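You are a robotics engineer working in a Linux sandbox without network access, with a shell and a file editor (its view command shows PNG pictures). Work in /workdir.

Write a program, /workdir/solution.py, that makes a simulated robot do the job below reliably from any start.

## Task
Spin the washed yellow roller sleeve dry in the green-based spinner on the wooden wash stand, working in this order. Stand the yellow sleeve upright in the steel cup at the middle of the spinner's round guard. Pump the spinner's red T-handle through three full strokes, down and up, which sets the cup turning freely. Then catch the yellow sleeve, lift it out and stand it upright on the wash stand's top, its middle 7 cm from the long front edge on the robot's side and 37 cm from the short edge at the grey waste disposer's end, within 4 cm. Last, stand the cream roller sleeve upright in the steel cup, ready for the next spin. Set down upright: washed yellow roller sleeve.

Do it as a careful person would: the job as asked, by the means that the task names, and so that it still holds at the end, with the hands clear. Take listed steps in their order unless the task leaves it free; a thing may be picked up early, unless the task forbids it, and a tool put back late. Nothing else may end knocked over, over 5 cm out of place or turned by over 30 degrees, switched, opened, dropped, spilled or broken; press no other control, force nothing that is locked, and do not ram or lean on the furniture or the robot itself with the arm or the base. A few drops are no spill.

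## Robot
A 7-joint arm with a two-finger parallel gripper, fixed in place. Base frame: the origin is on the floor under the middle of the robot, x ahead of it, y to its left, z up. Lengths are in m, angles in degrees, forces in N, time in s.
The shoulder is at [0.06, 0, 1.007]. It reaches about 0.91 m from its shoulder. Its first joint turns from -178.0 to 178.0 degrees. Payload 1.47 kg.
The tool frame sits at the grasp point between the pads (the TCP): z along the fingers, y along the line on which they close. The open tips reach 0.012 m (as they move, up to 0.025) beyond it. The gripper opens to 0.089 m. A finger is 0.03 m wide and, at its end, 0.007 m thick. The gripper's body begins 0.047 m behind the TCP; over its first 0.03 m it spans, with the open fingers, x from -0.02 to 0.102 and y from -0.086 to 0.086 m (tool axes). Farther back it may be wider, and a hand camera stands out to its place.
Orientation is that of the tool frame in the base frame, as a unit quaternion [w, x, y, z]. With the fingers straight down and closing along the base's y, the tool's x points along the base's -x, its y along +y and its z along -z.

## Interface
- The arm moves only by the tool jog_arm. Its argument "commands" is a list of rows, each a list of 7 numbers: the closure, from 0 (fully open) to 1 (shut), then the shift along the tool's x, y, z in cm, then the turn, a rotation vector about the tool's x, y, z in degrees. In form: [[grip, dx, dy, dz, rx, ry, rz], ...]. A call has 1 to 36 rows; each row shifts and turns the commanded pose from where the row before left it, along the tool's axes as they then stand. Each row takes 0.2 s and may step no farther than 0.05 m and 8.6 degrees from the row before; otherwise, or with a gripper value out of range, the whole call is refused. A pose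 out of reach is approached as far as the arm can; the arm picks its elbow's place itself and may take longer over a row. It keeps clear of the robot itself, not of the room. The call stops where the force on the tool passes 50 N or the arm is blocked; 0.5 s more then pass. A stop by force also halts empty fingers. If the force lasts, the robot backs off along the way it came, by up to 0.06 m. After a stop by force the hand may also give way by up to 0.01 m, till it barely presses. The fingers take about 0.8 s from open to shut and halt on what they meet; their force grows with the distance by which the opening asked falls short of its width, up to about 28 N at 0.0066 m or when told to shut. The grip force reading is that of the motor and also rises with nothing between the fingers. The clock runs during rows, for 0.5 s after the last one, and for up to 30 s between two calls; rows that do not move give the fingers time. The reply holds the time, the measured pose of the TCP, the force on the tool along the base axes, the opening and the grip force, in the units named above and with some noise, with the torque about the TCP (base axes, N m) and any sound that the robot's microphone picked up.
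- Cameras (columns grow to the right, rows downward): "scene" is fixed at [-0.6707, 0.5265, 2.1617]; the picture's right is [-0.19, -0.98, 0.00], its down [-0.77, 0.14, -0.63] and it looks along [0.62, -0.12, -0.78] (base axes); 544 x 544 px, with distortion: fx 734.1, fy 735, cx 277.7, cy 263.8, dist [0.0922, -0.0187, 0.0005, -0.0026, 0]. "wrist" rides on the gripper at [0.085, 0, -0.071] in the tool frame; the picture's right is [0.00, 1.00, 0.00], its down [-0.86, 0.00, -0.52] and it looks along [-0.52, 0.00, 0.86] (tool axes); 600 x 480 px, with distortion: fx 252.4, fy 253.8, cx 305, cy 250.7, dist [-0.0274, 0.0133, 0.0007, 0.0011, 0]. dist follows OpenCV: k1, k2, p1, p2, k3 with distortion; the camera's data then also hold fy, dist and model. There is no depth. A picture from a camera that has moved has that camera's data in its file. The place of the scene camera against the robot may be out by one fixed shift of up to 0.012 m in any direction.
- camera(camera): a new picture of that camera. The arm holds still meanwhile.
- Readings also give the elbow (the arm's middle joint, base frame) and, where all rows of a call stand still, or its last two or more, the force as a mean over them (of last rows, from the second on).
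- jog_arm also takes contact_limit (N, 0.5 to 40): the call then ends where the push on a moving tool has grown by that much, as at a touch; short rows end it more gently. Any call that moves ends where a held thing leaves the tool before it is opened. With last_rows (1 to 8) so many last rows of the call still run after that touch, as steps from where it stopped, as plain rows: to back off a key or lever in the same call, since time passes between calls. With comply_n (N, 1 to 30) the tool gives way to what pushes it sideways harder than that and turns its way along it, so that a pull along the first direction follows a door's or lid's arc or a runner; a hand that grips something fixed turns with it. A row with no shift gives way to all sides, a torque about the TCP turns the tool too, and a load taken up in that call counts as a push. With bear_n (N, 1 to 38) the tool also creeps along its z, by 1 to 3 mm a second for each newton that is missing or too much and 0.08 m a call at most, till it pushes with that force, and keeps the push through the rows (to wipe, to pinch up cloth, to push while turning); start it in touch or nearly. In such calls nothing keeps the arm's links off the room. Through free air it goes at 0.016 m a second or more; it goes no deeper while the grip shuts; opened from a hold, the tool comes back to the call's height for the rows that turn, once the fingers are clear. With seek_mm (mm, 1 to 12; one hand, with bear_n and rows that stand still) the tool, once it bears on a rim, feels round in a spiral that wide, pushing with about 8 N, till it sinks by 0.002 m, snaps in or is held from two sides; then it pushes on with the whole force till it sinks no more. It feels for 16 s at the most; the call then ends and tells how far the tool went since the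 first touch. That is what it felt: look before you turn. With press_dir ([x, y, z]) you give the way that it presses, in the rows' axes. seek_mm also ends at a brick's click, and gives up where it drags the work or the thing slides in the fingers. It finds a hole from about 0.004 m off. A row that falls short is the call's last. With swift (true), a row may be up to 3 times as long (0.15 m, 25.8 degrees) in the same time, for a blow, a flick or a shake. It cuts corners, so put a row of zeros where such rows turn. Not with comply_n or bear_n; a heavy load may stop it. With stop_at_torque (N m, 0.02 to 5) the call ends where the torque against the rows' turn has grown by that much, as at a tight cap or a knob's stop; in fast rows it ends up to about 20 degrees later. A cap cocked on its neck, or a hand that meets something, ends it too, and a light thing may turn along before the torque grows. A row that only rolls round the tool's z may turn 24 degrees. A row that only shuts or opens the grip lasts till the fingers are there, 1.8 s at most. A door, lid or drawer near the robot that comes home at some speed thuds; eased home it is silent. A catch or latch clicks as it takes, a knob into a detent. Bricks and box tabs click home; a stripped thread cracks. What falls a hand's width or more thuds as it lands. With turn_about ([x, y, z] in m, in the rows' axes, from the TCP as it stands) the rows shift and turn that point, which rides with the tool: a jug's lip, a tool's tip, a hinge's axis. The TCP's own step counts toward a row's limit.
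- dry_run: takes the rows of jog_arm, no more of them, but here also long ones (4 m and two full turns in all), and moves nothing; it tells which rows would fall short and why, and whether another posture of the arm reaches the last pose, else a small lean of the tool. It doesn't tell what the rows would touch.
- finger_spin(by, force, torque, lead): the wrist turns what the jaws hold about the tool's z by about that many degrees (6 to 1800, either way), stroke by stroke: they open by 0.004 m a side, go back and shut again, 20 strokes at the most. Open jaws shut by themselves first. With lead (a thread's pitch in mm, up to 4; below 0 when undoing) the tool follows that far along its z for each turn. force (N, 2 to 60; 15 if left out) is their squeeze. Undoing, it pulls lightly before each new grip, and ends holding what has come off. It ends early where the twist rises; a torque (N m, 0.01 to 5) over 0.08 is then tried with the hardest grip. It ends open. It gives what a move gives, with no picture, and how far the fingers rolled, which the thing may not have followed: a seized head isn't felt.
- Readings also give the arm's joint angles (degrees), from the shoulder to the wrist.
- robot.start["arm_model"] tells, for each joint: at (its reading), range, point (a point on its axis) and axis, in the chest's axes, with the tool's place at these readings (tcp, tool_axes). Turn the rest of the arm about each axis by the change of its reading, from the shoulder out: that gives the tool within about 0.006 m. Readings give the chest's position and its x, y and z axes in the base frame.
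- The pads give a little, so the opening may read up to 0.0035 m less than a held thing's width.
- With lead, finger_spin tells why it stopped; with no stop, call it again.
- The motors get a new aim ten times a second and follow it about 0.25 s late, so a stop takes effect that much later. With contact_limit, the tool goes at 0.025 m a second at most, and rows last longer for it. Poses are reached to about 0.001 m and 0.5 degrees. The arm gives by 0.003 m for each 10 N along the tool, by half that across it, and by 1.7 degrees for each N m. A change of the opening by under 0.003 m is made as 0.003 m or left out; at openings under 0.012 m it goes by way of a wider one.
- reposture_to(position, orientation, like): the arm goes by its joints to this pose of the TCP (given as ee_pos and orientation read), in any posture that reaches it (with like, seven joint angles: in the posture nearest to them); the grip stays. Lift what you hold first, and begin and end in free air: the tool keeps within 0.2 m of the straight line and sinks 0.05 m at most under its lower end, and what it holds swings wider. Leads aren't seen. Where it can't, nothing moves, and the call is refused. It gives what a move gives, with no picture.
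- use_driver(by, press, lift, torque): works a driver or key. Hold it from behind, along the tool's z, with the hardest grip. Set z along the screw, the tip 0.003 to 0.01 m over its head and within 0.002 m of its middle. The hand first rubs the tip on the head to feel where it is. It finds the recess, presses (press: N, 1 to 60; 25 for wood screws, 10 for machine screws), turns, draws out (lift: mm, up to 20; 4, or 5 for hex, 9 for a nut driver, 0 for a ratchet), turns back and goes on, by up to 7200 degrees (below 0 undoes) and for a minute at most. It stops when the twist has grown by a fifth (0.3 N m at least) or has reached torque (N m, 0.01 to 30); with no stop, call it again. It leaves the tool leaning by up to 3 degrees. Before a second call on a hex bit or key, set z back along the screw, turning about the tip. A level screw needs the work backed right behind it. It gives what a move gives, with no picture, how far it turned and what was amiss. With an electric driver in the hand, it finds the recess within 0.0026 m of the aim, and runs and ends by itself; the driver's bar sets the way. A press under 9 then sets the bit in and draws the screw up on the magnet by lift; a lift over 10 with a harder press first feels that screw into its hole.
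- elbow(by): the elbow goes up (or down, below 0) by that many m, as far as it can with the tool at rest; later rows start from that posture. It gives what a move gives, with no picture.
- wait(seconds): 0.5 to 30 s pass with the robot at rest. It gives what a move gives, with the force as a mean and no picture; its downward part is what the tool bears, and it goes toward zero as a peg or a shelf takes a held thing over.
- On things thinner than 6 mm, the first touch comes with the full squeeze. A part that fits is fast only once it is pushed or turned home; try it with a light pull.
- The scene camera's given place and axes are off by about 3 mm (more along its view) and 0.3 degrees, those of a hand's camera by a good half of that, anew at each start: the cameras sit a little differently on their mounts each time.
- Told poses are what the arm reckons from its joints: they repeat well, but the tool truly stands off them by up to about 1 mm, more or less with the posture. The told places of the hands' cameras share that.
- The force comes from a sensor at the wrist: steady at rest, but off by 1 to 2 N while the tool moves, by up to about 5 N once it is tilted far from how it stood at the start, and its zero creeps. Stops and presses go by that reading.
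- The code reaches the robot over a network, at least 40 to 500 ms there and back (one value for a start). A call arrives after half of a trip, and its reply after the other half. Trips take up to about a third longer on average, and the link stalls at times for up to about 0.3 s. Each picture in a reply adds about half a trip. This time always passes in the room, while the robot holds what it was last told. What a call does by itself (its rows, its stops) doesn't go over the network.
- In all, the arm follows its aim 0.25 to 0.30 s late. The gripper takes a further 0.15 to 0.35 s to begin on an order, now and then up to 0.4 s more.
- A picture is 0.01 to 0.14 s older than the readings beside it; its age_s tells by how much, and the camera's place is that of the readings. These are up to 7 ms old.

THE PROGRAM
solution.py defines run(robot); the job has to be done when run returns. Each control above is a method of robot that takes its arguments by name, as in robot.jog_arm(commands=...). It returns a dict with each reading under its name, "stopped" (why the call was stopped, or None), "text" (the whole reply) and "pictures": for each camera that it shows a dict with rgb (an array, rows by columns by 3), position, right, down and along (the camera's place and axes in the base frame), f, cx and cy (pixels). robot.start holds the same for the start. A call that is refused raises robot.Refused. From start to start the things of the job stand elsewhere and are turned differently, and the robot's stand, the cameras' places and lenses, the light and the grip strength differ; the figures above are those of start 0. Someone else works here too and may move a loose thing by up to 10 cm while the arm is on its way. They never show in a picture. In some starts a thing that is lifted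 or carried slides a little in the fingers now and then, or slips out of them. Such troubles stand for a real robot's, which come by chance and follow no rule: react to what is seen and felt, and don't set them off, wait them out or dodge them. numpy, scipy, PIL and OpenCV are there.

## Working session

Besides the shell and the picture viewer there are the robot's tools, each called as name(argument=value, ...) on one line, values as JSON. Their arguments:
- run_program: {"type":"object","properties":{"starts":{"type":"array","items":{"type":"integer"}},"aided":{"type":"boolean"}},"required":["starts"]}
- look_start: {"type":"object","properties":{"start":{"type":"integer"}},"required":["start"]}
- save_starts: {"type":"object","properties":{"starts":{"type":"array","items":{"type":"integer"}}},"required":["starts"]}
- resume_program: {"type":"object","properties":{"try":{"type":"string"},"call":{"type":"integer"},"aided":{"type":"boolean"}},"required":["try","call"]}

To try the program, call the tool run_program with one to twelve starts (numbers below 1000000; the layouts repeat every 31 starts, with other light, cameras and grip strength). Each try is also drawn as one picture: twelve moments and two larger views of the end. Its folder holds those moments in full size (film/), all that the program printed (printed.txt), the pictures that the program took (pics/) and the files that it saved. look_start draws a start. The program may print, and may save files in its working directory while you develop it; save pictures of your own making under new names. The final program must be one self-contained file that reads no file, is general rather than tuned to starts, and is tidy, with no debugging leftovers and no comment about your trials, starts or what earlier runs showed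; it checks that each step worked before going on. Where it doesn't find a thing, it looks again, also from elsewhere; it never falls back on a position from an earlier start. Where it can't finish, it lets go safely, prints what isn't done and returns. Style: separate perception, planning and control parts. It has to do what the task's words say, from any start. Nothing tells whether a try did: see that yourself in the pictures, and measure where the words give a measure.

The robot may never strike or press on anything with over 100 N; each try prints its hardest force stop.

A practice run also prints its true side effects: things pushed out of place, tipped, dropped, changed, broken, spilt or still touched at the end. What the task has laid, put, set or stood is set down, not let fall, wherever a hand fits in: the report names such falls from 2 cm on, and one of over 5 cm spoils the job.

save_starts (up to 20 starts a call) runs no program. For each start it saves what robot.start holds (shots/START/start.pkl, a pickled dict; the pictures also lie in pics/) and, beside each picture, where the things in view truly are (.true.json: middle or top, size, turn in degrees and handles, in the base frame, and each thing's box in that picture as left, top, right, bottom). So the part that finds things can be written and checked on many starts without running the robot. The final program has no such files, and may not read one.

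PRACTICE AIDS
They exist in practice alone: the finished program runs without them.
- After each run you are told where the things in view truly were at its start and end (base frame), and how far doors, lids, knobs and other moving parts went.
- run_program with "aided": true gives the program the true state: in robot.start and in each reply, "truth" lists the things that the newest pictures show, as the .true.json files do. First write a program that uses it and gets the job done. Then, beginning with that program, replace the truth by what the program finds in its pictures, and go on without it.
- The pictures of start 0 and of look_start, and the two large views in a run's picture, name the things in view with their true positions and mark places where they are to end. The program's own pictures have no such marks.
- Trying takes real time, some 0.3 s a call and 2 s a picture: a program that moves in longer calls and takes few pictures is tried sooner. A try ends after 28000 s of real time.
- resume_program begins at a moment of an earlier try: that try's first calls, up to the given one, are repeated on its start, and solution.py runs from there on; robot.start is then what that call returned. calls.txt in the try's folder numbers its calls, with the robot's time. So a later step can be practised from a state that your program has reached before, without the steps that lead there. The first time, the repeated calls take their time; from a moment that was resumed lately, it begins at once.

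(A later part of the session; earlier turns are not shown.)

```bash
cd /workdir; ls dev dev/src runs 2>/dev/null | head -120
```

```text
dev:
aided1.py
aided2.py
an1.py
armviz.py
col.py
common.py
e1.py
e2.py
e3.py
e4.py
exp_base.py
hand.py
kin.py
m_scene_0.png
m_scene_12.png
m_scene_24.png
m_wrist_0.png
m_wrist_12.png
m_wrist_24.png
mk.sh
mont.py
o.png
o1.png
o1.txt
o2.txt
pics.py
plan0.py
recs.py
rect.py
slog.py
src
study.py
t1.py
t2.py
t3.py
tab.py
tcoarse.py
tplan.py
tplan2.py
tplan3.py
tplan4.py
tri.py
wire.py
z1.py
z2.py
z3.py
z4.py
z5.py

dev/src:
a_head.py
b1_picture.py
c_plan.py
d_control.py

runs:
002_start1
004_start1
005_start1
006_start1
007_start1
008_start1
009_start1
010_start1
011_start1
012_start1
013_start2
013_start5
014_start1
014_start3
014_start4
014_start6
014_start7
014_start8
015_start10
015_start11
015_start12
015_start13
015_start14
015_start15
015_start16
015_start28
015_start8
015_start9
016_start15
016_start6
016_start8
```

```bash
cd /workdir/dev; cat src/a_head.py src/b1_picture.py
```

```text
"""Spin the yellow roller sleeve dry, stand it on the wash stand and load the cream one.

Lengths are in m and poses are 4 x 4 matrices. Unless a name says otherwise they are in
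the wash stand's frame: its origin is on the floor under the middle of the top, x points
to the waste disposer's end, y to the wall and z up.
"""
from typing import NamedTuple, Optional

import cv2
import numpy as np
from scipy.optimize import least_squares
from scipy.spatial.transform import Rotation

# ======================================================================================
# Measures of the things, and geometry
# ======================================================================================

TOP_Z = 0.9
TOP_HALF = np.array([0.4, 0.2])
GOAL = np.array([TOP_HALF[0] - 0.37, 0.07 - TOP_HALF[1]])

BASE_X, BASE_Y, BASE_Z = (-0.345, -0.065), (-0.125, 0.085), 0.94
CUP = np.array([-0.25, -0.02])
CUP_RADIUS, CUP_FLOOR_Z, CUP_RIM_Z = 0.036, 0.952, 1.022
GUARD_RADIUS, GUARD_Z = 0.092, 1.04
HANDLE = np.array([-0.1, -0.02, 1.131])
HANDLE_RADIUS, HANDLE_HALF, STROKE = 0.012, 0.045, 0.08
BARREL_RADIUS, BARREL_Z = 0.013, 1.03
DISPOSER = np.array([0.24, -0.02])
SLEEVE_RADIUS, SLEEVE_BORE, SLEEVE_HEIGHT = 0.027, 0.019, 0.228

OPEN_GAP, FINGER_REACH, FINGER_THICKNESS = 0.089, 0.025, 0.007


class Unfinished(Exception):
    """A step of the job cannot be done."""


def pose(axes, place):
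    """Poses from axes (..., 3, 3) and places (..., 3)."""
    shape = np.broadcast_shapes(np.shape(axes)[:-2], np.shape(place)[:-1])
    result = np.zeros(shape + (4, 4))
    result[..., :3, :3], result[..., :3, 3], result[..., 3, 3] = axes, place, 1
    return result


def turn(vector):
    """Rotation matrices from rotation vectors (..., 3)."""
    vector = np.asarray(vector, float)
    return Rotation.from_rotvec(vector.reshape(-1, 3)).as_matrix().reshape(vector.shape + (3,))


def turn_between(a, b):
    """Rotation vectors, in the axes of poses a, that turn a into b."""
    relative = np.swapaxes(a[..., :3, :3], -1, -2) @ b[..., :3, :3]
    return Rotation.from_matrix(relative.reshape(-1, 3, 3)).as_rotvec().reshape(relative.shape[:-1])


def blend(a, b, share):
    """The poses a share of the straight way from a to b."""
    share = np.asarray(share, float)[..., None]
    return pose(a[..., :3, :3] @ turn(turn_between(a, b) * share),
                a[..., :3, 3] + (b[..., :3, 3] - a[..., :3, 3]) * share)


def shifted(poses, by):
    return pose(poses[..., :3, :3], poses[..., :3, 3] + by)


def carry(frame, points):
    """Points given in a frame, in that frame's parent."""
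    return points @ frame[:3, :3].T + frame[:3, 3]


def vectors(x, y, z):
    return np.stack(np.broadcast_arrays(x, y, z), -1).astype(float)


def floor_frame(x, y, yaw):
    return pose(turn([0, 0, yaw]), [x, y, 0])


# ======================================================================================
# Perception
# ======================================================================================

def ramp(values, low, high):
    return np.clip((values - low) / (high - low), 0, 1)


def sample(image, pixels):
    """Bilinear samples of an image at pixels (..., 2)."""
    flat = np.asarray(pixels, np.float32).reshape(-1, 2)
    padded = np.resize(flat, (-(-len(flat) // 256), 256, 2))
    values = cv2.remap(image, padded, None, cv2.INTER_LINEAR, borderMode=cv2.BORDER_REPLICATE)
    return values.reshape((-1,) + image.shape[2:])[:len(flat)].reshape(pixels.shape[:-1] + image.shape[2:])


class Picture:
    """A picture with its camera's pose (in the base frame) and its colours."""

    def __init__(self, shot):
        self.camera = pose(np.array([shot["right"], shot["down"], shot["along"]]).T, shot["position"])
        self.focal, self.centre = np.array([shot["f"], shot["fy"]]), np.array([shot["cx"], shot["cy"]])
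        self.lens = shot["dist"]
        self.rgb = shot["rgb"].astype(np.float32)
        self.size = np.array(self.rgb.shape[1::-1])
        self.logs = np.log(cv2.GaussianBlur(self.rgb, (0, 0), 1.0) + 4)
        warm, sallow = self.logs[..., 0] - self.logs[..., 1], self.logs[..., 1] - self.logs[..., 2]
        lit = ramp(self.logs.max(2), 3.0, 3.5)
        self.colours = {
            "red": lit * ramp(warm, 0.62, 0.85),
            "green": lit * ramp(sallow / 2 - warm, 0.17, 0.28) * ramp(warm, 0.08, 0),
            "blue": lit * ramp(warm + sallow, 0.12, -0.02) * ramp(self.logs[..., 1], 5.2, 4.8),
            "yellow": lit * ramp(sallow - warm, 0.25, 0.42) * ramp(warm, -0.02, 0.06)}

    def project(self, points, frame=np.eye(4)):
        """The pixels of points that are given in a frame, and which of them are in the picture."""
        x, y, z = np.moveaxis(carry(np.linalg.inv(self.camera) @ frame, points), -1, 0)
        ahead = np.hypot(x, y) < 1.8 * z
        x, y = np.where(ahead, x, 0) / np.maximum(z, 1e-3), np.where(ahead, y, 0) / np.maximum(z, 1e-3)
        k1, k2, p1, p2, k3 = self.lens
        square = x * x + y * y
        gain = 1 + square * (k1 + square * (k2 + square * k3)) + 2 * (p1 * y + p2 * x)
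        pixels = np.stack([x * gain + p2 * square, y * gain + p1 * square], -1) * self.focal + self.centre
        return pixels, ahead & ((pixels > 2) & (pixels < self.size - 3)).all(-1)


def grid(xs, ys):
    return np.stack(np.meshgrid(xs, ys), -1).reshape(-1, 2)


# Coloured patches that are fixed to the stand: colour, height, weight and points.
LANDMARKS = [
    ("green", 0.93, 1.5, np.array([p for p in grid(np.linspace(-0.335, -0.075, 11), np.linspace(-0.115, 0.075, 8))
                                   if np.linalg.norm(p - CUP) > GUARD_RADIUS])),
    ("red", HANDLE[2], 1.0, grid([HANDLE[0]], HANDLE[1] + np.linspace(-0.04, 0.04, 7))),
    ("red", 1.415, 0.3, np.array([[-0.09, -0.06]])),                        # the heater's switch
    ("red", 1.163, 0.3, np.array([[0.205, -0.06]])),                        # the disposer's button
    ("blue", 1.1, 0.7, DISPOSER + grid(np.linspace(-0.06, 0.06, 4), np.linspace(-0.06, 0.06, 4))),
    ("blue", 1.385, 0.5, grid(np.linspace(-0.325, -0.075, 10), [-0.056]))]   # the heater's panel


def find_stand(pictures, random):
    """The stand's rough frame from the colours in the pictures, and how well they fit (0 to 1)."""
    cell, reach = 0.005, 1.25
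    line = np.arange(-reach, reach, cell)
    plans = []
    for colour, height, _, _ in LANDMARKS:
        total = count = 0
        for picture in pictures:
            pixels, inside = picture.project(vectors(line[None], line[:, None], height))
            total, count = total + sample(picture.colours[colour], pixels) * inside, count + inside
        plans.append((total / np.maximum(count, 1) ** 0.5).astype(np.float32))

    # A guess is the handle's place and the stand's turn; the robot stands before the front edge.
    robot, yaw = grid(np.arange(-0.5, 0.5, 0.025), np.arange(-0.85, -0.3, 0.025)), np.arange(0, 2 * np.pi, 0.09)
    handles = np.einsum("aij,nj->ani", turn(vectors(0, 0, yaw))[:, :2, :2], HANDLE[:2] - robot)
    guesses = np.column_stack([handles.reshape(-1, 2), np.repeat(yaw, len(robot))])
    for blur in (0.02, 0.014, 0.01, 0.007, 0.005, 0.005):
        cos, sin = np.cos(guesses[:, 2:]), np.sin(guesses[:, 2:])
        scores = 0
        for plan, (_, _, weight, points) in zip(plans, LANDMARKS):
            x, y = (points - HANDLE[:2]).T
            places = np.stack([cos * x - sin * y, sin * x + cos * y], -1) + guesses[:, None, :2]
            blurred = cv2.GaussianBlur(plan, (0, 0), blur / cell)
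            scores = scores + weight * np.sqrt(sample(blurred, (places + reach) / cell).mean(1))
        best = guesses[np.argsort(-scores)[:300]]
        guesses = np.vstack([best, np.repeat(best, 20, 0) + random.normal(0, [blur, blur, 3 * blur], (6000, 3))])
    frame = floor_frame(*best[0]) @ floor_frame(*-HANDLE[:2], 0)
    return frame, scores.max() / sum(weight for _, _, weight, _ in LANDMARKS)
```

```bash
cd /workdir/dev; cat src/c_plan.py src/d_control.py
```

```text
# ======================================================================================
# Planning
# ======================================================================================

def box(x, y, z):
    """An upright solid: middle (3), half sizes (3) and the radius of its upright edges."""
    return [np.mean(x), np.mean(y), np.mean(z), np.ptp(x) / 2, np.ptp(y) / 2, np.ptp(z) / 2, 0]


def post(middle, radius, z):
    return [middle[0], middle[1], np.mean(z), 0, 0, np.ptp(z) / 2, radius]


def distance(points, solids):
    """From points (..., 3) to the nearest solid; 0 inside one."""
    x, y, z = np.moveaxis(points.astype(np.float32), -1, 0).copy()
    least = np.full(x.shape, 9, np.float32)
    for cx, cy, cz, hx, hy, hz, round_off in np.asarray(solids, np.float32):
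        dx, dy = np.maximum(np.abs(x - cx) - hx, 0), np.maximum(np.abs(y - cy) - hy, 0)
        flat = np.maximum(np.sqrt(dx * dx + dy * dy) - round_off, 0)
        tall = np.maximum(np.abs(z - cz) - hz, 0)
        np.minimum(least, flat * flat + tall * tall, out=least)
    return np.sqrt(least)


def sleeve_solid(place, foot_z=TOP_Z):
    return post(place, 0.03, (foot_z, foot_z + SLEEVE_HEIGHT))


HANDLE_SOLID = box(HANDLE[0] + np.array([-1, 1]) * HANDLE_RADIUS,
                   HANDLE[1] + np.array([-1, 1]) * HANDLE_HALF,
                   HANDLE[2] + np.array([-1, 1]) * HANDLE_RADIUS)
PLUNGER = [HANDLE_SOLID, post(HANDLE, BARREL_RADIUS, (TOP_Z, HANDLE[2]))]
FURNITURE = [
    box((-0.4, 0.4), (-0.2, 0.2), (0, TOP_Z + 0.015)),           # stand, with the tools on it
    box(BASE_X, BASE_Y, (TOP_Z, BASE_Z)),
    post(CUP, GUARD_RADIUS + 0.001, (TOP_Z, GUARD_Z)),
    post(DISPOSER, 0.1, (TOP_Z, 1.18)),
    box((0.1, 0.2), (-0.045, 0.005), (0.97, 1.03)),              # the disposer's outlet
    box((-0.355, -0.045), (-0.058, 0.22), (1.337, 1.8)),         # water heater
    box((-0.28, -0.24), (-0.08, 0), (1.385, 1.425)),             # its knob
    box((-0.105, -0.075), (-0.068, 0), (1.395, 1.435)),          # its switch
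    box((-2, 2), (0.15, 1), (0, 3)),                             # wall and pipes
    box((0.4, 2), (-0.2, 1), (0, 3)),                            # side wall, behind the doorway
    box((0.4, 2), (-2, -1.07), (0, 3)),                          # and before it
    box((0.58, 2), (-0.28, 0), (0, 3)),                          # open door
    box((-1.2, -0.46), (-0.45, 0.2), (0, 0.92)),                 # sink
    box((-0.9, -0.55), (-0.1, 0.2), (0, 1.3)),                   # tap
]

# The robot's own stand, mast and head, in its base frame.
ROBOT_BODY = [post((-0.11, 0.175), 0.035, (0.7, 1.55)), box((-0.14, -0.02), (0.07, 0.28), (1.48, 1.6)),
              box((-0.16, 0.165), (-0.13, 0.235), (0, 0.745)), post((0.06, 0), 0.055, (0.7, 0.95))]

# The arm's links with all joints at zero, from the shoulder: joint, two ends and radius.
LINKS = [(0, (0, -0.075, 0), (0, 0.075, 0), 0.053),
         (1, (0, 0.07, 0.03), (0, 0, 0.17), 0.052),
         (2, (0, 0, 0.17), (0.04, -0.06, 0.28), 0.05),
         (2, (0.0525, -0.07, 0.293), (0.0525, 0.075, 0.293), 0.052),
         (3, (0.0525, 0.075, 0.293), (-0.025, 0.06, 0.36), 0.047),
         (3, (-0.025, 0.06, 0.36), (-0.025, 0, 0.43), 0.047),
         (4, (-0.025, 0, 0.43), (-0.025, -0.055, 0.58), 0.043),
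         (4, (-0.025, -0.055, 0.6355), (-0.025, 0.025, 0.6355), 0.045),
         (5, (-0.025, 0, 0.6355), (-0.101, 0, 0.6355), 0.047),
         (5, (-0.101, 0, 0.6355), (-0.101, 0, 0.68), 0.041)]
HAND_HULL = np.array([(0, -0.045, -0.005, 0.025), (0, 0.045, -0.005, 0.025), (0, -0.05, -0.06, 0.038),
                      (0, 0.05, -0.06, 0.038), (-0.005, 0, -0.11, 0.055), (0, 0, -0.16, 0.043),
                      (0.085, 0, -0.085, 0.025)])


def hand_spheres(gap):
    """The hand as spheres (x, y, z, radius) in the tool frame."""
    spheres = [(0, 0, -0.15, 0.042), (0, 0, -0.185, 0.042), (0, 0, -0.22, 0.042),
               (-0.04, 0, -0.095, 0.02), (-0.04, 0, -0.115, 0.02),
               (0.088, 0, -0.083, 0.021), (0.065, 0, -0.102, 0.01), (0.048, 0, -0.115, 0.01)]
    tip = 0.025 - 0.013 * (gap / OPEN_GAP) ** 2 - 0.006
    for side in (-1, 1):
        y = side * gap / 2
        spheres += [(x, y + side * 0.004, z, 0.008) for x in (-0.009, 0.009) for z in (tip, tip - 0.022)]
        spheres += [(0, y + side * 0.014, -0.04, 0.018), (0, y + side * 0.02, -0.06, 0.02),
                    (0, side * 0.055, -0.085, 0.015), (0, side * 0.015, -0.125, 0.037)]
        spheres += [(0, side * y, -0.069, 0.023) for y in (0.012, 0.035)]
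        spheres += [(0, side * y, -0.095, 0.03) for y in (0.01, 0.028)]
    return np.array(spheres)


def sleeve_spheres(sleeve):
    """A sleeve with this pose (origin at its foot, z along it) as spheres."""
    around = np.arange(8) * np.pi / 4
    ends = [vectors(0.026 * np.cos(around), 0.026 * np.sin(around), z) for z in (0.004, SLEEVE_HEIGHT - 0.004)]
    core = vectors(0, 0, np.linspace(0.03, SLEEVE_HEIGHT - 0.03, 7))
    return np.column_stack([carry(sleeve, np.concatenate(ends + [core])), [0.004] * 16 + [0.03] * 7])


OPEN_HAND = hand_spheres(OPEN_GAP)


def tool_room(starts, ends, spheres, solids):
    """The least room that spheres which ride on the tool have on straight moves."""
    far = np.linalg.norm(ends[:, :3, 3] - starts[:, :3, 3], axis=1).max()
    wide = np.linalg.norm(turn_between(starts, ends), axis=1).max()
    shares = np.linspace(0, 1, int(np.ceil(max(far / 0.02, wide / 0.15))) + 1)
    poses = blend(starts[:, None], ends[:, None], shares)
    middles = spheres[:, :3] @ np.swapaxes(poses[..., :3, :3], -1, -2) + poses[..., None, :3, 3]
    return (distance(middles, solids) - spheres[:, 3]).min((1, 2))


class Arm:
    """The arm's kinematics and bulk, in the base frame, for many postures (n, 7) at once."""

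    def __init__(self, start):
        model = start["arm_model"]
        chest = pose(np.array(start["chest axes"]).T, start["chest position"])
        self.at, self.limits = np.radians(model["at"]), np.radians(model["range"])
        self.points = carry(chest, np.array(model["point"]))
        axes = np.array(model["axis"]) @ chest[:3, :3].T
        self.axes = axes / np.linalg.norm(axes, axis=1, keepdims=True)
        self.cross = np.cross(np.eye(3), self.axes[:, None])
        tool_axes = Rotation.from_matrix(np.array(model["tool_axes"]).T).as_matrix()
        self.tool = chest @ pose(tool_axes, model["tcp"])

        upright = np.linalg.inv(self.links(np.zeros((1, 7)))[0])
        spheres = [(link, *carry(upright[link], self.points[0] + middle), radius)
                   for link, a, b, radius in LINKS
                   for middle in np.linspace(a, b, int(np.linalg.norm(np.subtract(a, b)) / 0.055) + 2)]
        spheres += [(6, *carry(self.tool, sphere[:3]), sphere[3]) for sphere in HAND_HULL]
        spheres = np.array(spheres)
        self.link, self.middles, self.radii = spheres[:, 0].astype(int), spheres[:, 1:4], spheres[:, 4]
        self.pairs = np.nonzero(self.link[None] - np.maximum(self.link[:, None], 1) >= 3)

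    def links(self, joints):
        """How each link has moved from where it stood at the model's readings."""
        change = (joints - self.at)[..., None, None]
        axes = np.eye(3) + np.sin(change) * self.cross + (1 - np.cos(change)) * (self.cross @ self.cross)
        moves = pose(axes, self.points - np.einsum("nkij,kj->nki", axes, self.points))
        for k in range(1, 7):
            moves[:, k] = moves[:, k - 1] @ moves[:, k]
        return moves

    def track(self, joints, goals):
        """The smallest joint step that takes the tool to nearby goals, as jogging does."""
        for _ in range(2):
            moves = self.links(joints)
            tool = moves[:, 6] @ self.tool
            axes = np.einsum("nkij,kj->nki", moves[..., :3, :3], self.axes)
            points = np.einsum("nkij,kj->nki", moves[..., :3, :3], self.points) + moves[..., :3, 3]
            effect = np.concatenate([np.cross(axes, tool[:, None, :3, 3] - points), axes], 2)
            twist = np.cross(tool[:, :3, :3], goals[:, :3, :3], axis=1).sum(2) / 2
            error = np.concatenate([goals[:, :3, 3] - tool[:, :3, 3], twist], 1)
            gram = np.swapaxes(effect, 1, 2) @ effect + 2e-5 * np.eye(6)
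            joints = joints + (effect @ np.linalg.solve(gram, error[..., None]))[..., 0]
        return joints, np.linalg.norm(error[:, :3], axis=1)

    def spheres(self, joints):
        moves = self.links(joints)[:, self.link]
        return np.einsum("nkij,kj->nki", moves[..., :3, :3], self.middles) + moves[..., :3, 3]

    def own_room(self, middles):
        """The least room between the arm's parts, and between them and the robot's body."""
        a, b = self.pairs
        middles = middles.astype(np.float32)
        square = (middles ** 2).sum(2)
        apart = square[:, a] + square[:, b] - 2 * (middles @ np.swapaxes(middles, 1, 2))[:, a, b]
        moving = self.link >= 2
        return np.minimum((np.sqrt(np.abs(apart)) - self.radii[a] - self.radii[b]).min(1),
                          (distance(middles[:, moving], ROBOT_BODY) - self.radii[moving]).min(1))


class Stage(NamedTuple):
    """A free move of the tool, and after it one of the routes (n, k, 4, 4)."""
    routes: np.ndarray
    merits: np.ndarray
    solids: list
    held: Optional[np.ndarray] = None      # the pose of a carried sleeve in the tool frame


class Branches:
    """States of the arm that a search has reached, with the poses that lead there."""

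    def __init__(self):
        self.joints, self.poses = np.zeros((0, 7)), np.zeros((0, 4, 4))
        self.grades, self.costs, self.ways = np.zeros(0), np.zeros(0), []

    def add(self, joints, poses, grades, costs, ways):
        self.joints, self.poses = np.concatenate([self.joints, joints]), np.concatenate([self.poses, poses])
        self.grades, self.costs = np.append(self.grades, grades), np.append(self.costs, costs)
        self.ways += ways

    def promise(self):
        """Scores that favour states with good grades, short ways and few others like them."""
        cells = np.round(np.column_stack([self.poses[:, :3, 3] / 0.12, self.joints[:, 2::2] / 0.7]))
        _, cell, crowd = np.unique(cells, axis=0, return_inverse=True, return_counts=True)
        return 5 * self.grades - 0.1 * self.costs - np.log(crowd[cell.ravel()])


class Planner:
    """Finds straight tool moves that the arm can follow with room to spare.

    Moves are graded: 1 means all the room that is wished for, 0 a touch or a joint's limit.
    """
    ARM_ROOM, OWN_ROOM, JOINT_ROOM = 0.04, 0.025, np.radians(14)
    EMPTY_ROOM, CARRY_ROOM = 0.035, 0.025
    GOOD, USABLE, BATCH, ROUNDS = 0.85, 0.35, 200, 30

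    def __init__(self, arm, stand):
        self.arm, self.stand = arm, stand
        self.random = np.random.default_rng(0)

    def follow(self, joints, starts, ends, solids):
        """The postures at the end of straight moves, and the grades of these moves for the arm."""
        arm, joints = self.arm, joints.copy()
        grades = np.ones(len(joints))
        to_stand, links = np.linalg.inv(self.stand), arm.link < 6
        far = np.linalg.norm(ends[:, :3, 3] - starts[:, :3, 3], axis=1)
        wide = np.linalg.norm(turn_between(starts, ends), axis=1)
        steps = np.ceil(np.maximum(np.maximum(far / 0.03, wide / 0.13), 1))
        for step in range(1, int(steps.max()) + 1):
            live = np.nonzero((grades > 0.2) & (steps >= step))[0]
            if not len(live):
                break
            goals = self.stand @ blend(starts[live], ends[live], step / steps[live])
            moved, miss = arm.track(joints[live], goals)
            middles = arm.spheres(moved)
            room = distance(carry(to_stand, middles[:, links]), solids) - arm.radii[links]
            to_limit = np.minimum(moved - arm.limits[:, 0], arm.limits[:, 1] - moved)
            pace = np.abs(moved - joints[live]).max(1)
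            grades[live] = np.min([grades[live], room.min(1) / self.ARM_ROOM,
                                   arm.own_room(middles) / self.OWN_ROOM, to_limit.min(1) / self.JOINT_ROOM,
                                   (0.55 - pace) / 0.25, 2 - miss / 0.01], 0)
            joints[live] = moved
        return joints, grades

    def follow_routes(self, joints, routes, solids):
        """As follow, for routes (n, k, 4, 4) that the tool stands at the beginning of."""
        joints, grades = joints.copy(), np.ones(len(routes))
        for leg in range(routes.shape[1] - 1):
            live = np.nonzero(grades > 0.2)[0]
            if len(live):
                joints[live], got = self.follow(joints[live], routes[live, leg], routes[live, leg + 1], solids)
                grades[live] = np.minimum(grades[live], got)
        return joints, grades

    def travel(self, joints, starts, ends, stage):
        """As follow, for free moves, where the hand and its load need room too."""
        spheres, wished = OPEN_HAND, self.EMPTY_ROOM
        if stage.held is not None:
            spheres, wished = loaded_hand(stage.held), self.CARRY_ROOM
        joints, grades = self.follow(joints, starts, ends, stage.solids)
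        live = np.nonzero(grades > 0.2)[0]
        if len(live):
            starts, ends = starts[live], ends[live]
            wished = np.clip(tool_room(starts, starts, spheres, stage.solids), 0.01, wished)
            grades[live] = np.minimum(grades[live], tool_room(starts, ends, spheres, stage.solids) / wished)
        return joints, grades

    def draw(self, scores):
        weights = np.exp(scores - scores.max())
        return self.random.choice(len(scores), self.BATCH, p=weights / weights.sum())

    def try_routes(self, stage, tree, next_tree):
        nodes, picks = self.draw(tree.promise()), self.draw(6 * stage.merits)
        routes = stage.routes[picks]
        arrived, grades = self.travel(tree.joints[nodes], tree.poses[nodes], routes[:, 0], stage)
        costs = (tree.costs[nodes] + np.linalg.norm(arrived - tree.joints[nodes], axis=1)
                 + 8 * np.linalg.norm(np.diff(routes[:, :, :3, 3], axis=1), axis=2).sum(1))
        live = grades > self.USABLE
        arrived[live], got = self.follow_routes(arrived[live], routes[live], stage.solids)
        grades[live] = np.minimum(grades[live], got)
        keep = np.nonzero(grades > self.USABLE)[0]
        shortfall = stage.merits.max() - stage.merits[picks]
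        grades = np.min([grades, tree.grades[nodes], 1 - 1.5 * shortfall], 0)
        next_tree.add(arrived[keep], routes[keep, -1], grades[keep], (costs + 10 * shortfall)[keep],
                      [tree.ways[nodes[k]] + [routes[k]] for k in keep])

    def grow(self, stage, tree):
        """Adds random moves, which lead round things and also shift the arm's posture."""
        random, count = self.random, self.BATCH
        nodes = self.draw(tree.promise())
        vias = blend(tree.poses[nodes], stage.routes[self.draw(6 * stage.merits), 0], random.uniform(0, 1, count))
        if stage.held is None:
            vias[:, :3, :3] = vias[:, :3, :3] @ turn(random.normal(0, [0.45, 0.45, 1.0], (count, 3)))
            vias[:, :3, 3] += random.normal(0, 0.1, (count, 3))
            vias[:, 2, 3] = np.maximum(vias[:, 2, 3], 1.1)
        else:
            vias[:, :3, :3] = turn(vectors(0, 0, random.normal(0, 0.35, count))) @ vias[:, :3, :3]
            vias[:, :3, 3] += random.normal(0, 0.05, (count, 3))
            level = random.random(count) < 0.5
            vias[level, 2, 3] = tree.poses[nodes[level], 2, 3]
        arrived, grades = self.travel(tree.joints[nodes], tree.poses[nodes], vias, stage)
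        spheres = OPEN_HAND if stage.held is None else loaded_hand(stage.held)
        grades = np.min([grades, tree.grades[nodes], tool_room(vias, vias, spheres, stage.solids) / 0.025], 0)
        keep = np.nonzero(grades > self.USABLE)[0]
        costs = tree.costs[nodes] + 1 + np.linalg.norm(arrived - tree.joints[nodes], axis=1)
        tree.add(arrived[keep], vias[keep], grades[keep], costs[keep],
                 [tree.ways[nodes[k]] + [vias[k]] for k in keep])

    def plan(self, joints, tool, stages):
        """For each stage the poses of its free move and the chosen route."""
        trees = [Branches() for _ in range(len(stages) + 1)]
        trees[0].add(joints[None], tool[None], 1, 0, [[]])
        done = trees[-1]
        for round_ in range(self.ROUNDS):
            for stage, tree, next_tree in zip(stages, trees, trees[1:]):
                if tree.ways:
                    self.try_routes(stage, tree, next_tree)
                    self.grow(stage, tree)
            if done.ways and round_ > 0 and done.grades.max() > self.GOOD - 0.015 * round_:
                break
        if not done.ways:
            raise Unfinished("the arm has no clear way")
        best = np.argmax(done.grades - 0.015 * done.costs)
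        self.info = (round_, done.grades[best], done.costs[best])
        steps, way = [], []
        for item in done.ways[best]:
            if item.ndim == 2:
                way.append(item)
            else:
                steps.append((way, item))
                way = []
        return steps


def side_axes(pitch, yaw, camera_side=-1):
    """Tool axes that point at the wall, down by pitch and turned by yaw; camera below or above."""
    pitch, yaw = np.broadcast_arrays(np.radians(pitch), np.radians(yaw))
    ahead, up = vectors(-np.sin(yaw), np.cos(yaw), 0), np.array([0, 0, 1])
    z = ahead * np.cos(pitch)[..., None] - up * np.sin(pitch)[..., None]
    x = (ahead * np.sin(pitch)[..., None] + up * np.cos(pitch)[..., None]) * np.asarray(camera_side)[..., None]
    return np.stack([x, np.cross(z, x), z], -1)


GRIP_PITCH, GRIP_GAP = 25, 0.042
# The pose of a freshly gripped sleeve in the tool frame.
GRIP = np.linalg.inv(pose(side_axes(GRIP_PITCH, 0), [0, -0.006, 0.195]))
HOVER = 0.01
OVER_CUP_Z, OVER_GUARD_Z, OVER_SLEEVE_Z = CUP_RIM_Z + 0.016, GUARD_Z + 0.024, TOP_Z + SLEEVE_HEIGHT + 0.026


def loaded_hand(held):
    return np.concatenate([hand_spheres(GRIP_GAP), sleeve_spheres(held)])


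def holding(foot, yaw, held):
    """The tool's poses that stand a held sleeve upright with its foot there."""
    return pose(turn(vectors(0, 0, np.radians(yaw))), foot) @ np.linalg.inv(held)


def backed_off(poses, back, up):
    ahead = poses[..., :3, 2] * [1, 1, 0]
    ahead = ahead / np.linalg.norm(ahead, axis=-1, keepdims=True)
    return shifted(poses, vectors(0, 0, up) - ahead * np.asarray(back)[..., None])


def best_routes(poses, merits):
    keep = merits > merits.max() - 0.35
    return np.stack(poses, 1)[keep], merits[keep]


def table_routes(random, place, solids, held=GRIP):
    """Routes that take a sleeve off the top (before it, at it, lifted) and their merits."""
    count = 800
    yaw = random.uniform(-85, 85, count)
    at = holding([*place, TOP_Z], yaw, held)
    before = backed_off(at, random.uniform(0.07, 0.11, count), random.uniform(0.01, 0.09, count))
    lift = random.choice([TOP_Z + 0.06, OVER_GUARD_Z, OVER_SLEEVE_Z], count, p=[0.2, 0.4, 0.4]) - TOP_Z
    lifted = shifted(at, vectors(0, 0, lift))
    room = np.min([tool_room(before, at, OPEN_HAND, solids),
                   tool_room(at, lifted, hand_spheres(GRIP_GAP), solids),
                   tool_room(lifted, lifted, loaded_hand(held), solids)], 0)
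    return best_routes([before, at, lifted], np.minimum(room / 0.03, 1) - 0.05 * (yaw / 85) ** 2)


def cup_routes(random, solids, held=GRIP):
    """Routes that take a sleeve from the cup (before it, at it, above, beside, outside, lifted)."""
    count = 2500
    yaw = random.uniform(-60, 60, count)
    at = holding([*CUP, CUP_FLOOR_Z], yaw, held)
    before = backed_off(at, random.uniform(0.07, 0.12, count), random.uniform(0.02, 0.08, count))
    above = shifted(at, [0, 0, OVER_CUP_Z - CUP_FLOOR_Z])
    beside = backed_off(above, random.uniform(0.02, 0.035, count), OVER_GUARD_Z - OVER_CUP_Z)
    bearing, reach = random.uniform(-1.5, 1.5, count), random.uniform(0.05, 0.16, count)
    outer = shifted(beside, vectors(reach * np.sin(bearing), -reach * np.cos(bearing), 0))
    lifted = shifted(outer, vectors(0, 0, random.choice([0, OVER_SLEEVE_Z - OVER_GUARD_Z], count, p=[0.25, 0.75])))
    hand = hand_spheres(GRIP_GAP)
    room = np.min([tool_room(before, at, OPEN_HAND, solids), tool_room(at, above, hand, solids),
                   tool_room(above, beside, hand, solids),
                   tool_room(beside, outer, loaded_hand(held), solids),
                   tool_room(outer, lifted, loaded_hand(held), solids)], 0)
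    merits = np.minimum(room / 0.024, 1) - 0.05 * (yaw / 60) ** 2
    return best_routes([before, at, above, beside, outer, lifted], merits)


def pump_routes(random, solids):
    """Routes that push the handle with the level edge of the shut fingertips, and their merits.

    The poses are: before it, over it, pushed down, over it and before it.
    """
    count = 3000
    pitch, yaw = random.uniform(35, 75, count), random.uniform(-45, 50, count)
    side, along = random.choice([-1, 1], count), random.uniform(-0.025, 0.015, count)
    axes = side_axes(pitch, yaw) @ turn(vectors(0, 0, side * np.pi / 2))
    lowest_edge = (axes @ vectors(0, -side * FINGER_THICKNESS, FINGER_REACH)[..., None])[..., 0]
    over = pose(axes, HANDLE + vectors(0, along, HANDLE_RADIUS + HOVER) - lowest_edge)
    before, down = shifted(over, -0.05 * axes[:, :, 2]), shifted(over, [0, 0, -HOVER - STROKE])
    room = np.min([tool_room(before, before, OPEN_HAND, solids + PLUNGER),
                   tool_room(before, over, hand_spheres(0), solids),
                   tool_room(over, down, hand_spheres(0), solids)], 0)
    merits = (np.minimum(room / 0.025, 1) - 0.15 * (yaw / 50) ** 2 - 0.05 * ((along + 0.005) / 0.02) ** 2
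              - 0.1 * ((75 - pitch) / 40) ** 2)
    return best_routes([before, over, down, over, before], merits)


def view_routes(random, camera, targets, solids, reach, elevation, azimuth=(-50, 50)):
    """Tool poses from which the hand's camera shows all the targets, and their merits."""
    count = 4000
    pitch, yaw = random.uniform(*elevation, count), random.uniform(*azimuth, count)
    sight = side_axes(pitch, yaw)
    roll = random.choice([0, np.pi], count) + random.normal(0, 0.6, count)
    axes = sight @ turn(vectors(0, 0, roll)) @ turn(random.normal([0, 0.17, 0], [0.15, 0.15, 0], (count, 3)))
    middle = (targets.min(0) + targets.max(0)) / 2
    eyes = middle - sight[:, :, 2] * random.uniform(*reach, (count, 1))
    poses = pose(axes, eyes - axes @ camera[:3, 3])
    seen = (targets - eyes[:, None]) @ (axes @ camera[:3, :3])
    right, down = seen[..., 0] / seen[..., 2], seen[..., 1] / seen[..., 2]
    poses = poses[((seen[..., 2] > 0) & (np.abs(right) < 1.05) & (down > -0.9) & (down < 0.15)).all(1)]
    if not len(poses):
        raise Unfinished("the hand's camera has no place to look from")
    return best_routes([poses], np.minimum(tool_room(poses, poses, OPEN_HAND, solids) / 0.04, 1))


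# ======================================================================================
# Control
# ======================================================================================

class Hand:
    """Moves the tool and the fingers, and keeps the latest readings. Poses are in the base frame."""

    def __init__(self, robot):
        self.robot, self.readings = robot, robot.start
        self.closure = 0.0

    @property
    def pose(self):
        w, x, y, z = self.readings["orientation"]
        return pose(Rotation.from_quat([x, y, z, w]).as_matrix(), self.readings["ee_pos"])

    @property
    def joints(self):
        return np.radians(self.readings["joint angles"])

    @property
    def gap(self):
        return self.readings["finger_gap"]

    def jog(self, steps, **options):
        """Runs steps (shift in m and turn in radians, along the tool's axes); tells why it stopped."""
        rows = [[self.closure, *(100 * step[:3]).tolist(), *np.degrees(step[3:]).tolist()] for step in steps]
        for first in range(0, len(rows), 36):
            self.readings = self.robot.jog_arm(commands=rows[first:first + 36], **options)
            if self.readings["stopped"]:
                break
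        return self.readings["stopped"]

    def move(self, goal, pace=1.0):
        """Goes straight to a pose, starting and ending softly; tells why it stopped."""
        start = self.pose
        twist = turn_between(start, goal)
        size = max(np.linalg.norm(goal[:3, 3] - start[:3, 3]) / 0.04, np.linalg.norm(twist) / 0.14) / pace
        count = int(np.ceil(size)) + (2 if size > 0.3 else 0)
        speeds = np.minimum(np.minimum(np.arange(count), np.arange(count)[::-1]) * 0.5 + 0.3, 1)
        speeds = speeds if speeds.sum() >= size else np.insert(speeds, count // 2, 1)
        poses = blend(start, goal, np.append(0, np.cumsum(speeds)) / speeds.sum())
        shifts = np.einsum("nji,nj->ni", poses[:-1, :3, :3], np.diff(poses[:, :3, 3], axis=0))
        turns = twist * (speeds / speeds.sum())[:, None]
        return self.jog(np.vstack([np.hstack([shifts, turns]), np.zeros(6)]))

    def raise_by(self, height, step, **options):
        """Shifts the commanded pose straight up or down, which also suits a tool in contact."""
        count = int(np.ceil(abs(height) / step))
        return self.jog([np.append(self.pose[2, :3] * height / count, np.zeros(3))] * count, **options)

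    def set_gap(self, gap):
        self.closure = float(np.clip(1 - gap / OPEN_GAP, 0, 1))
        return self.jog(np.zeros((3, 6)))

    def picture(self, camera):
        return self.robot.camera(camera=camera)["pictures"][camera]
```

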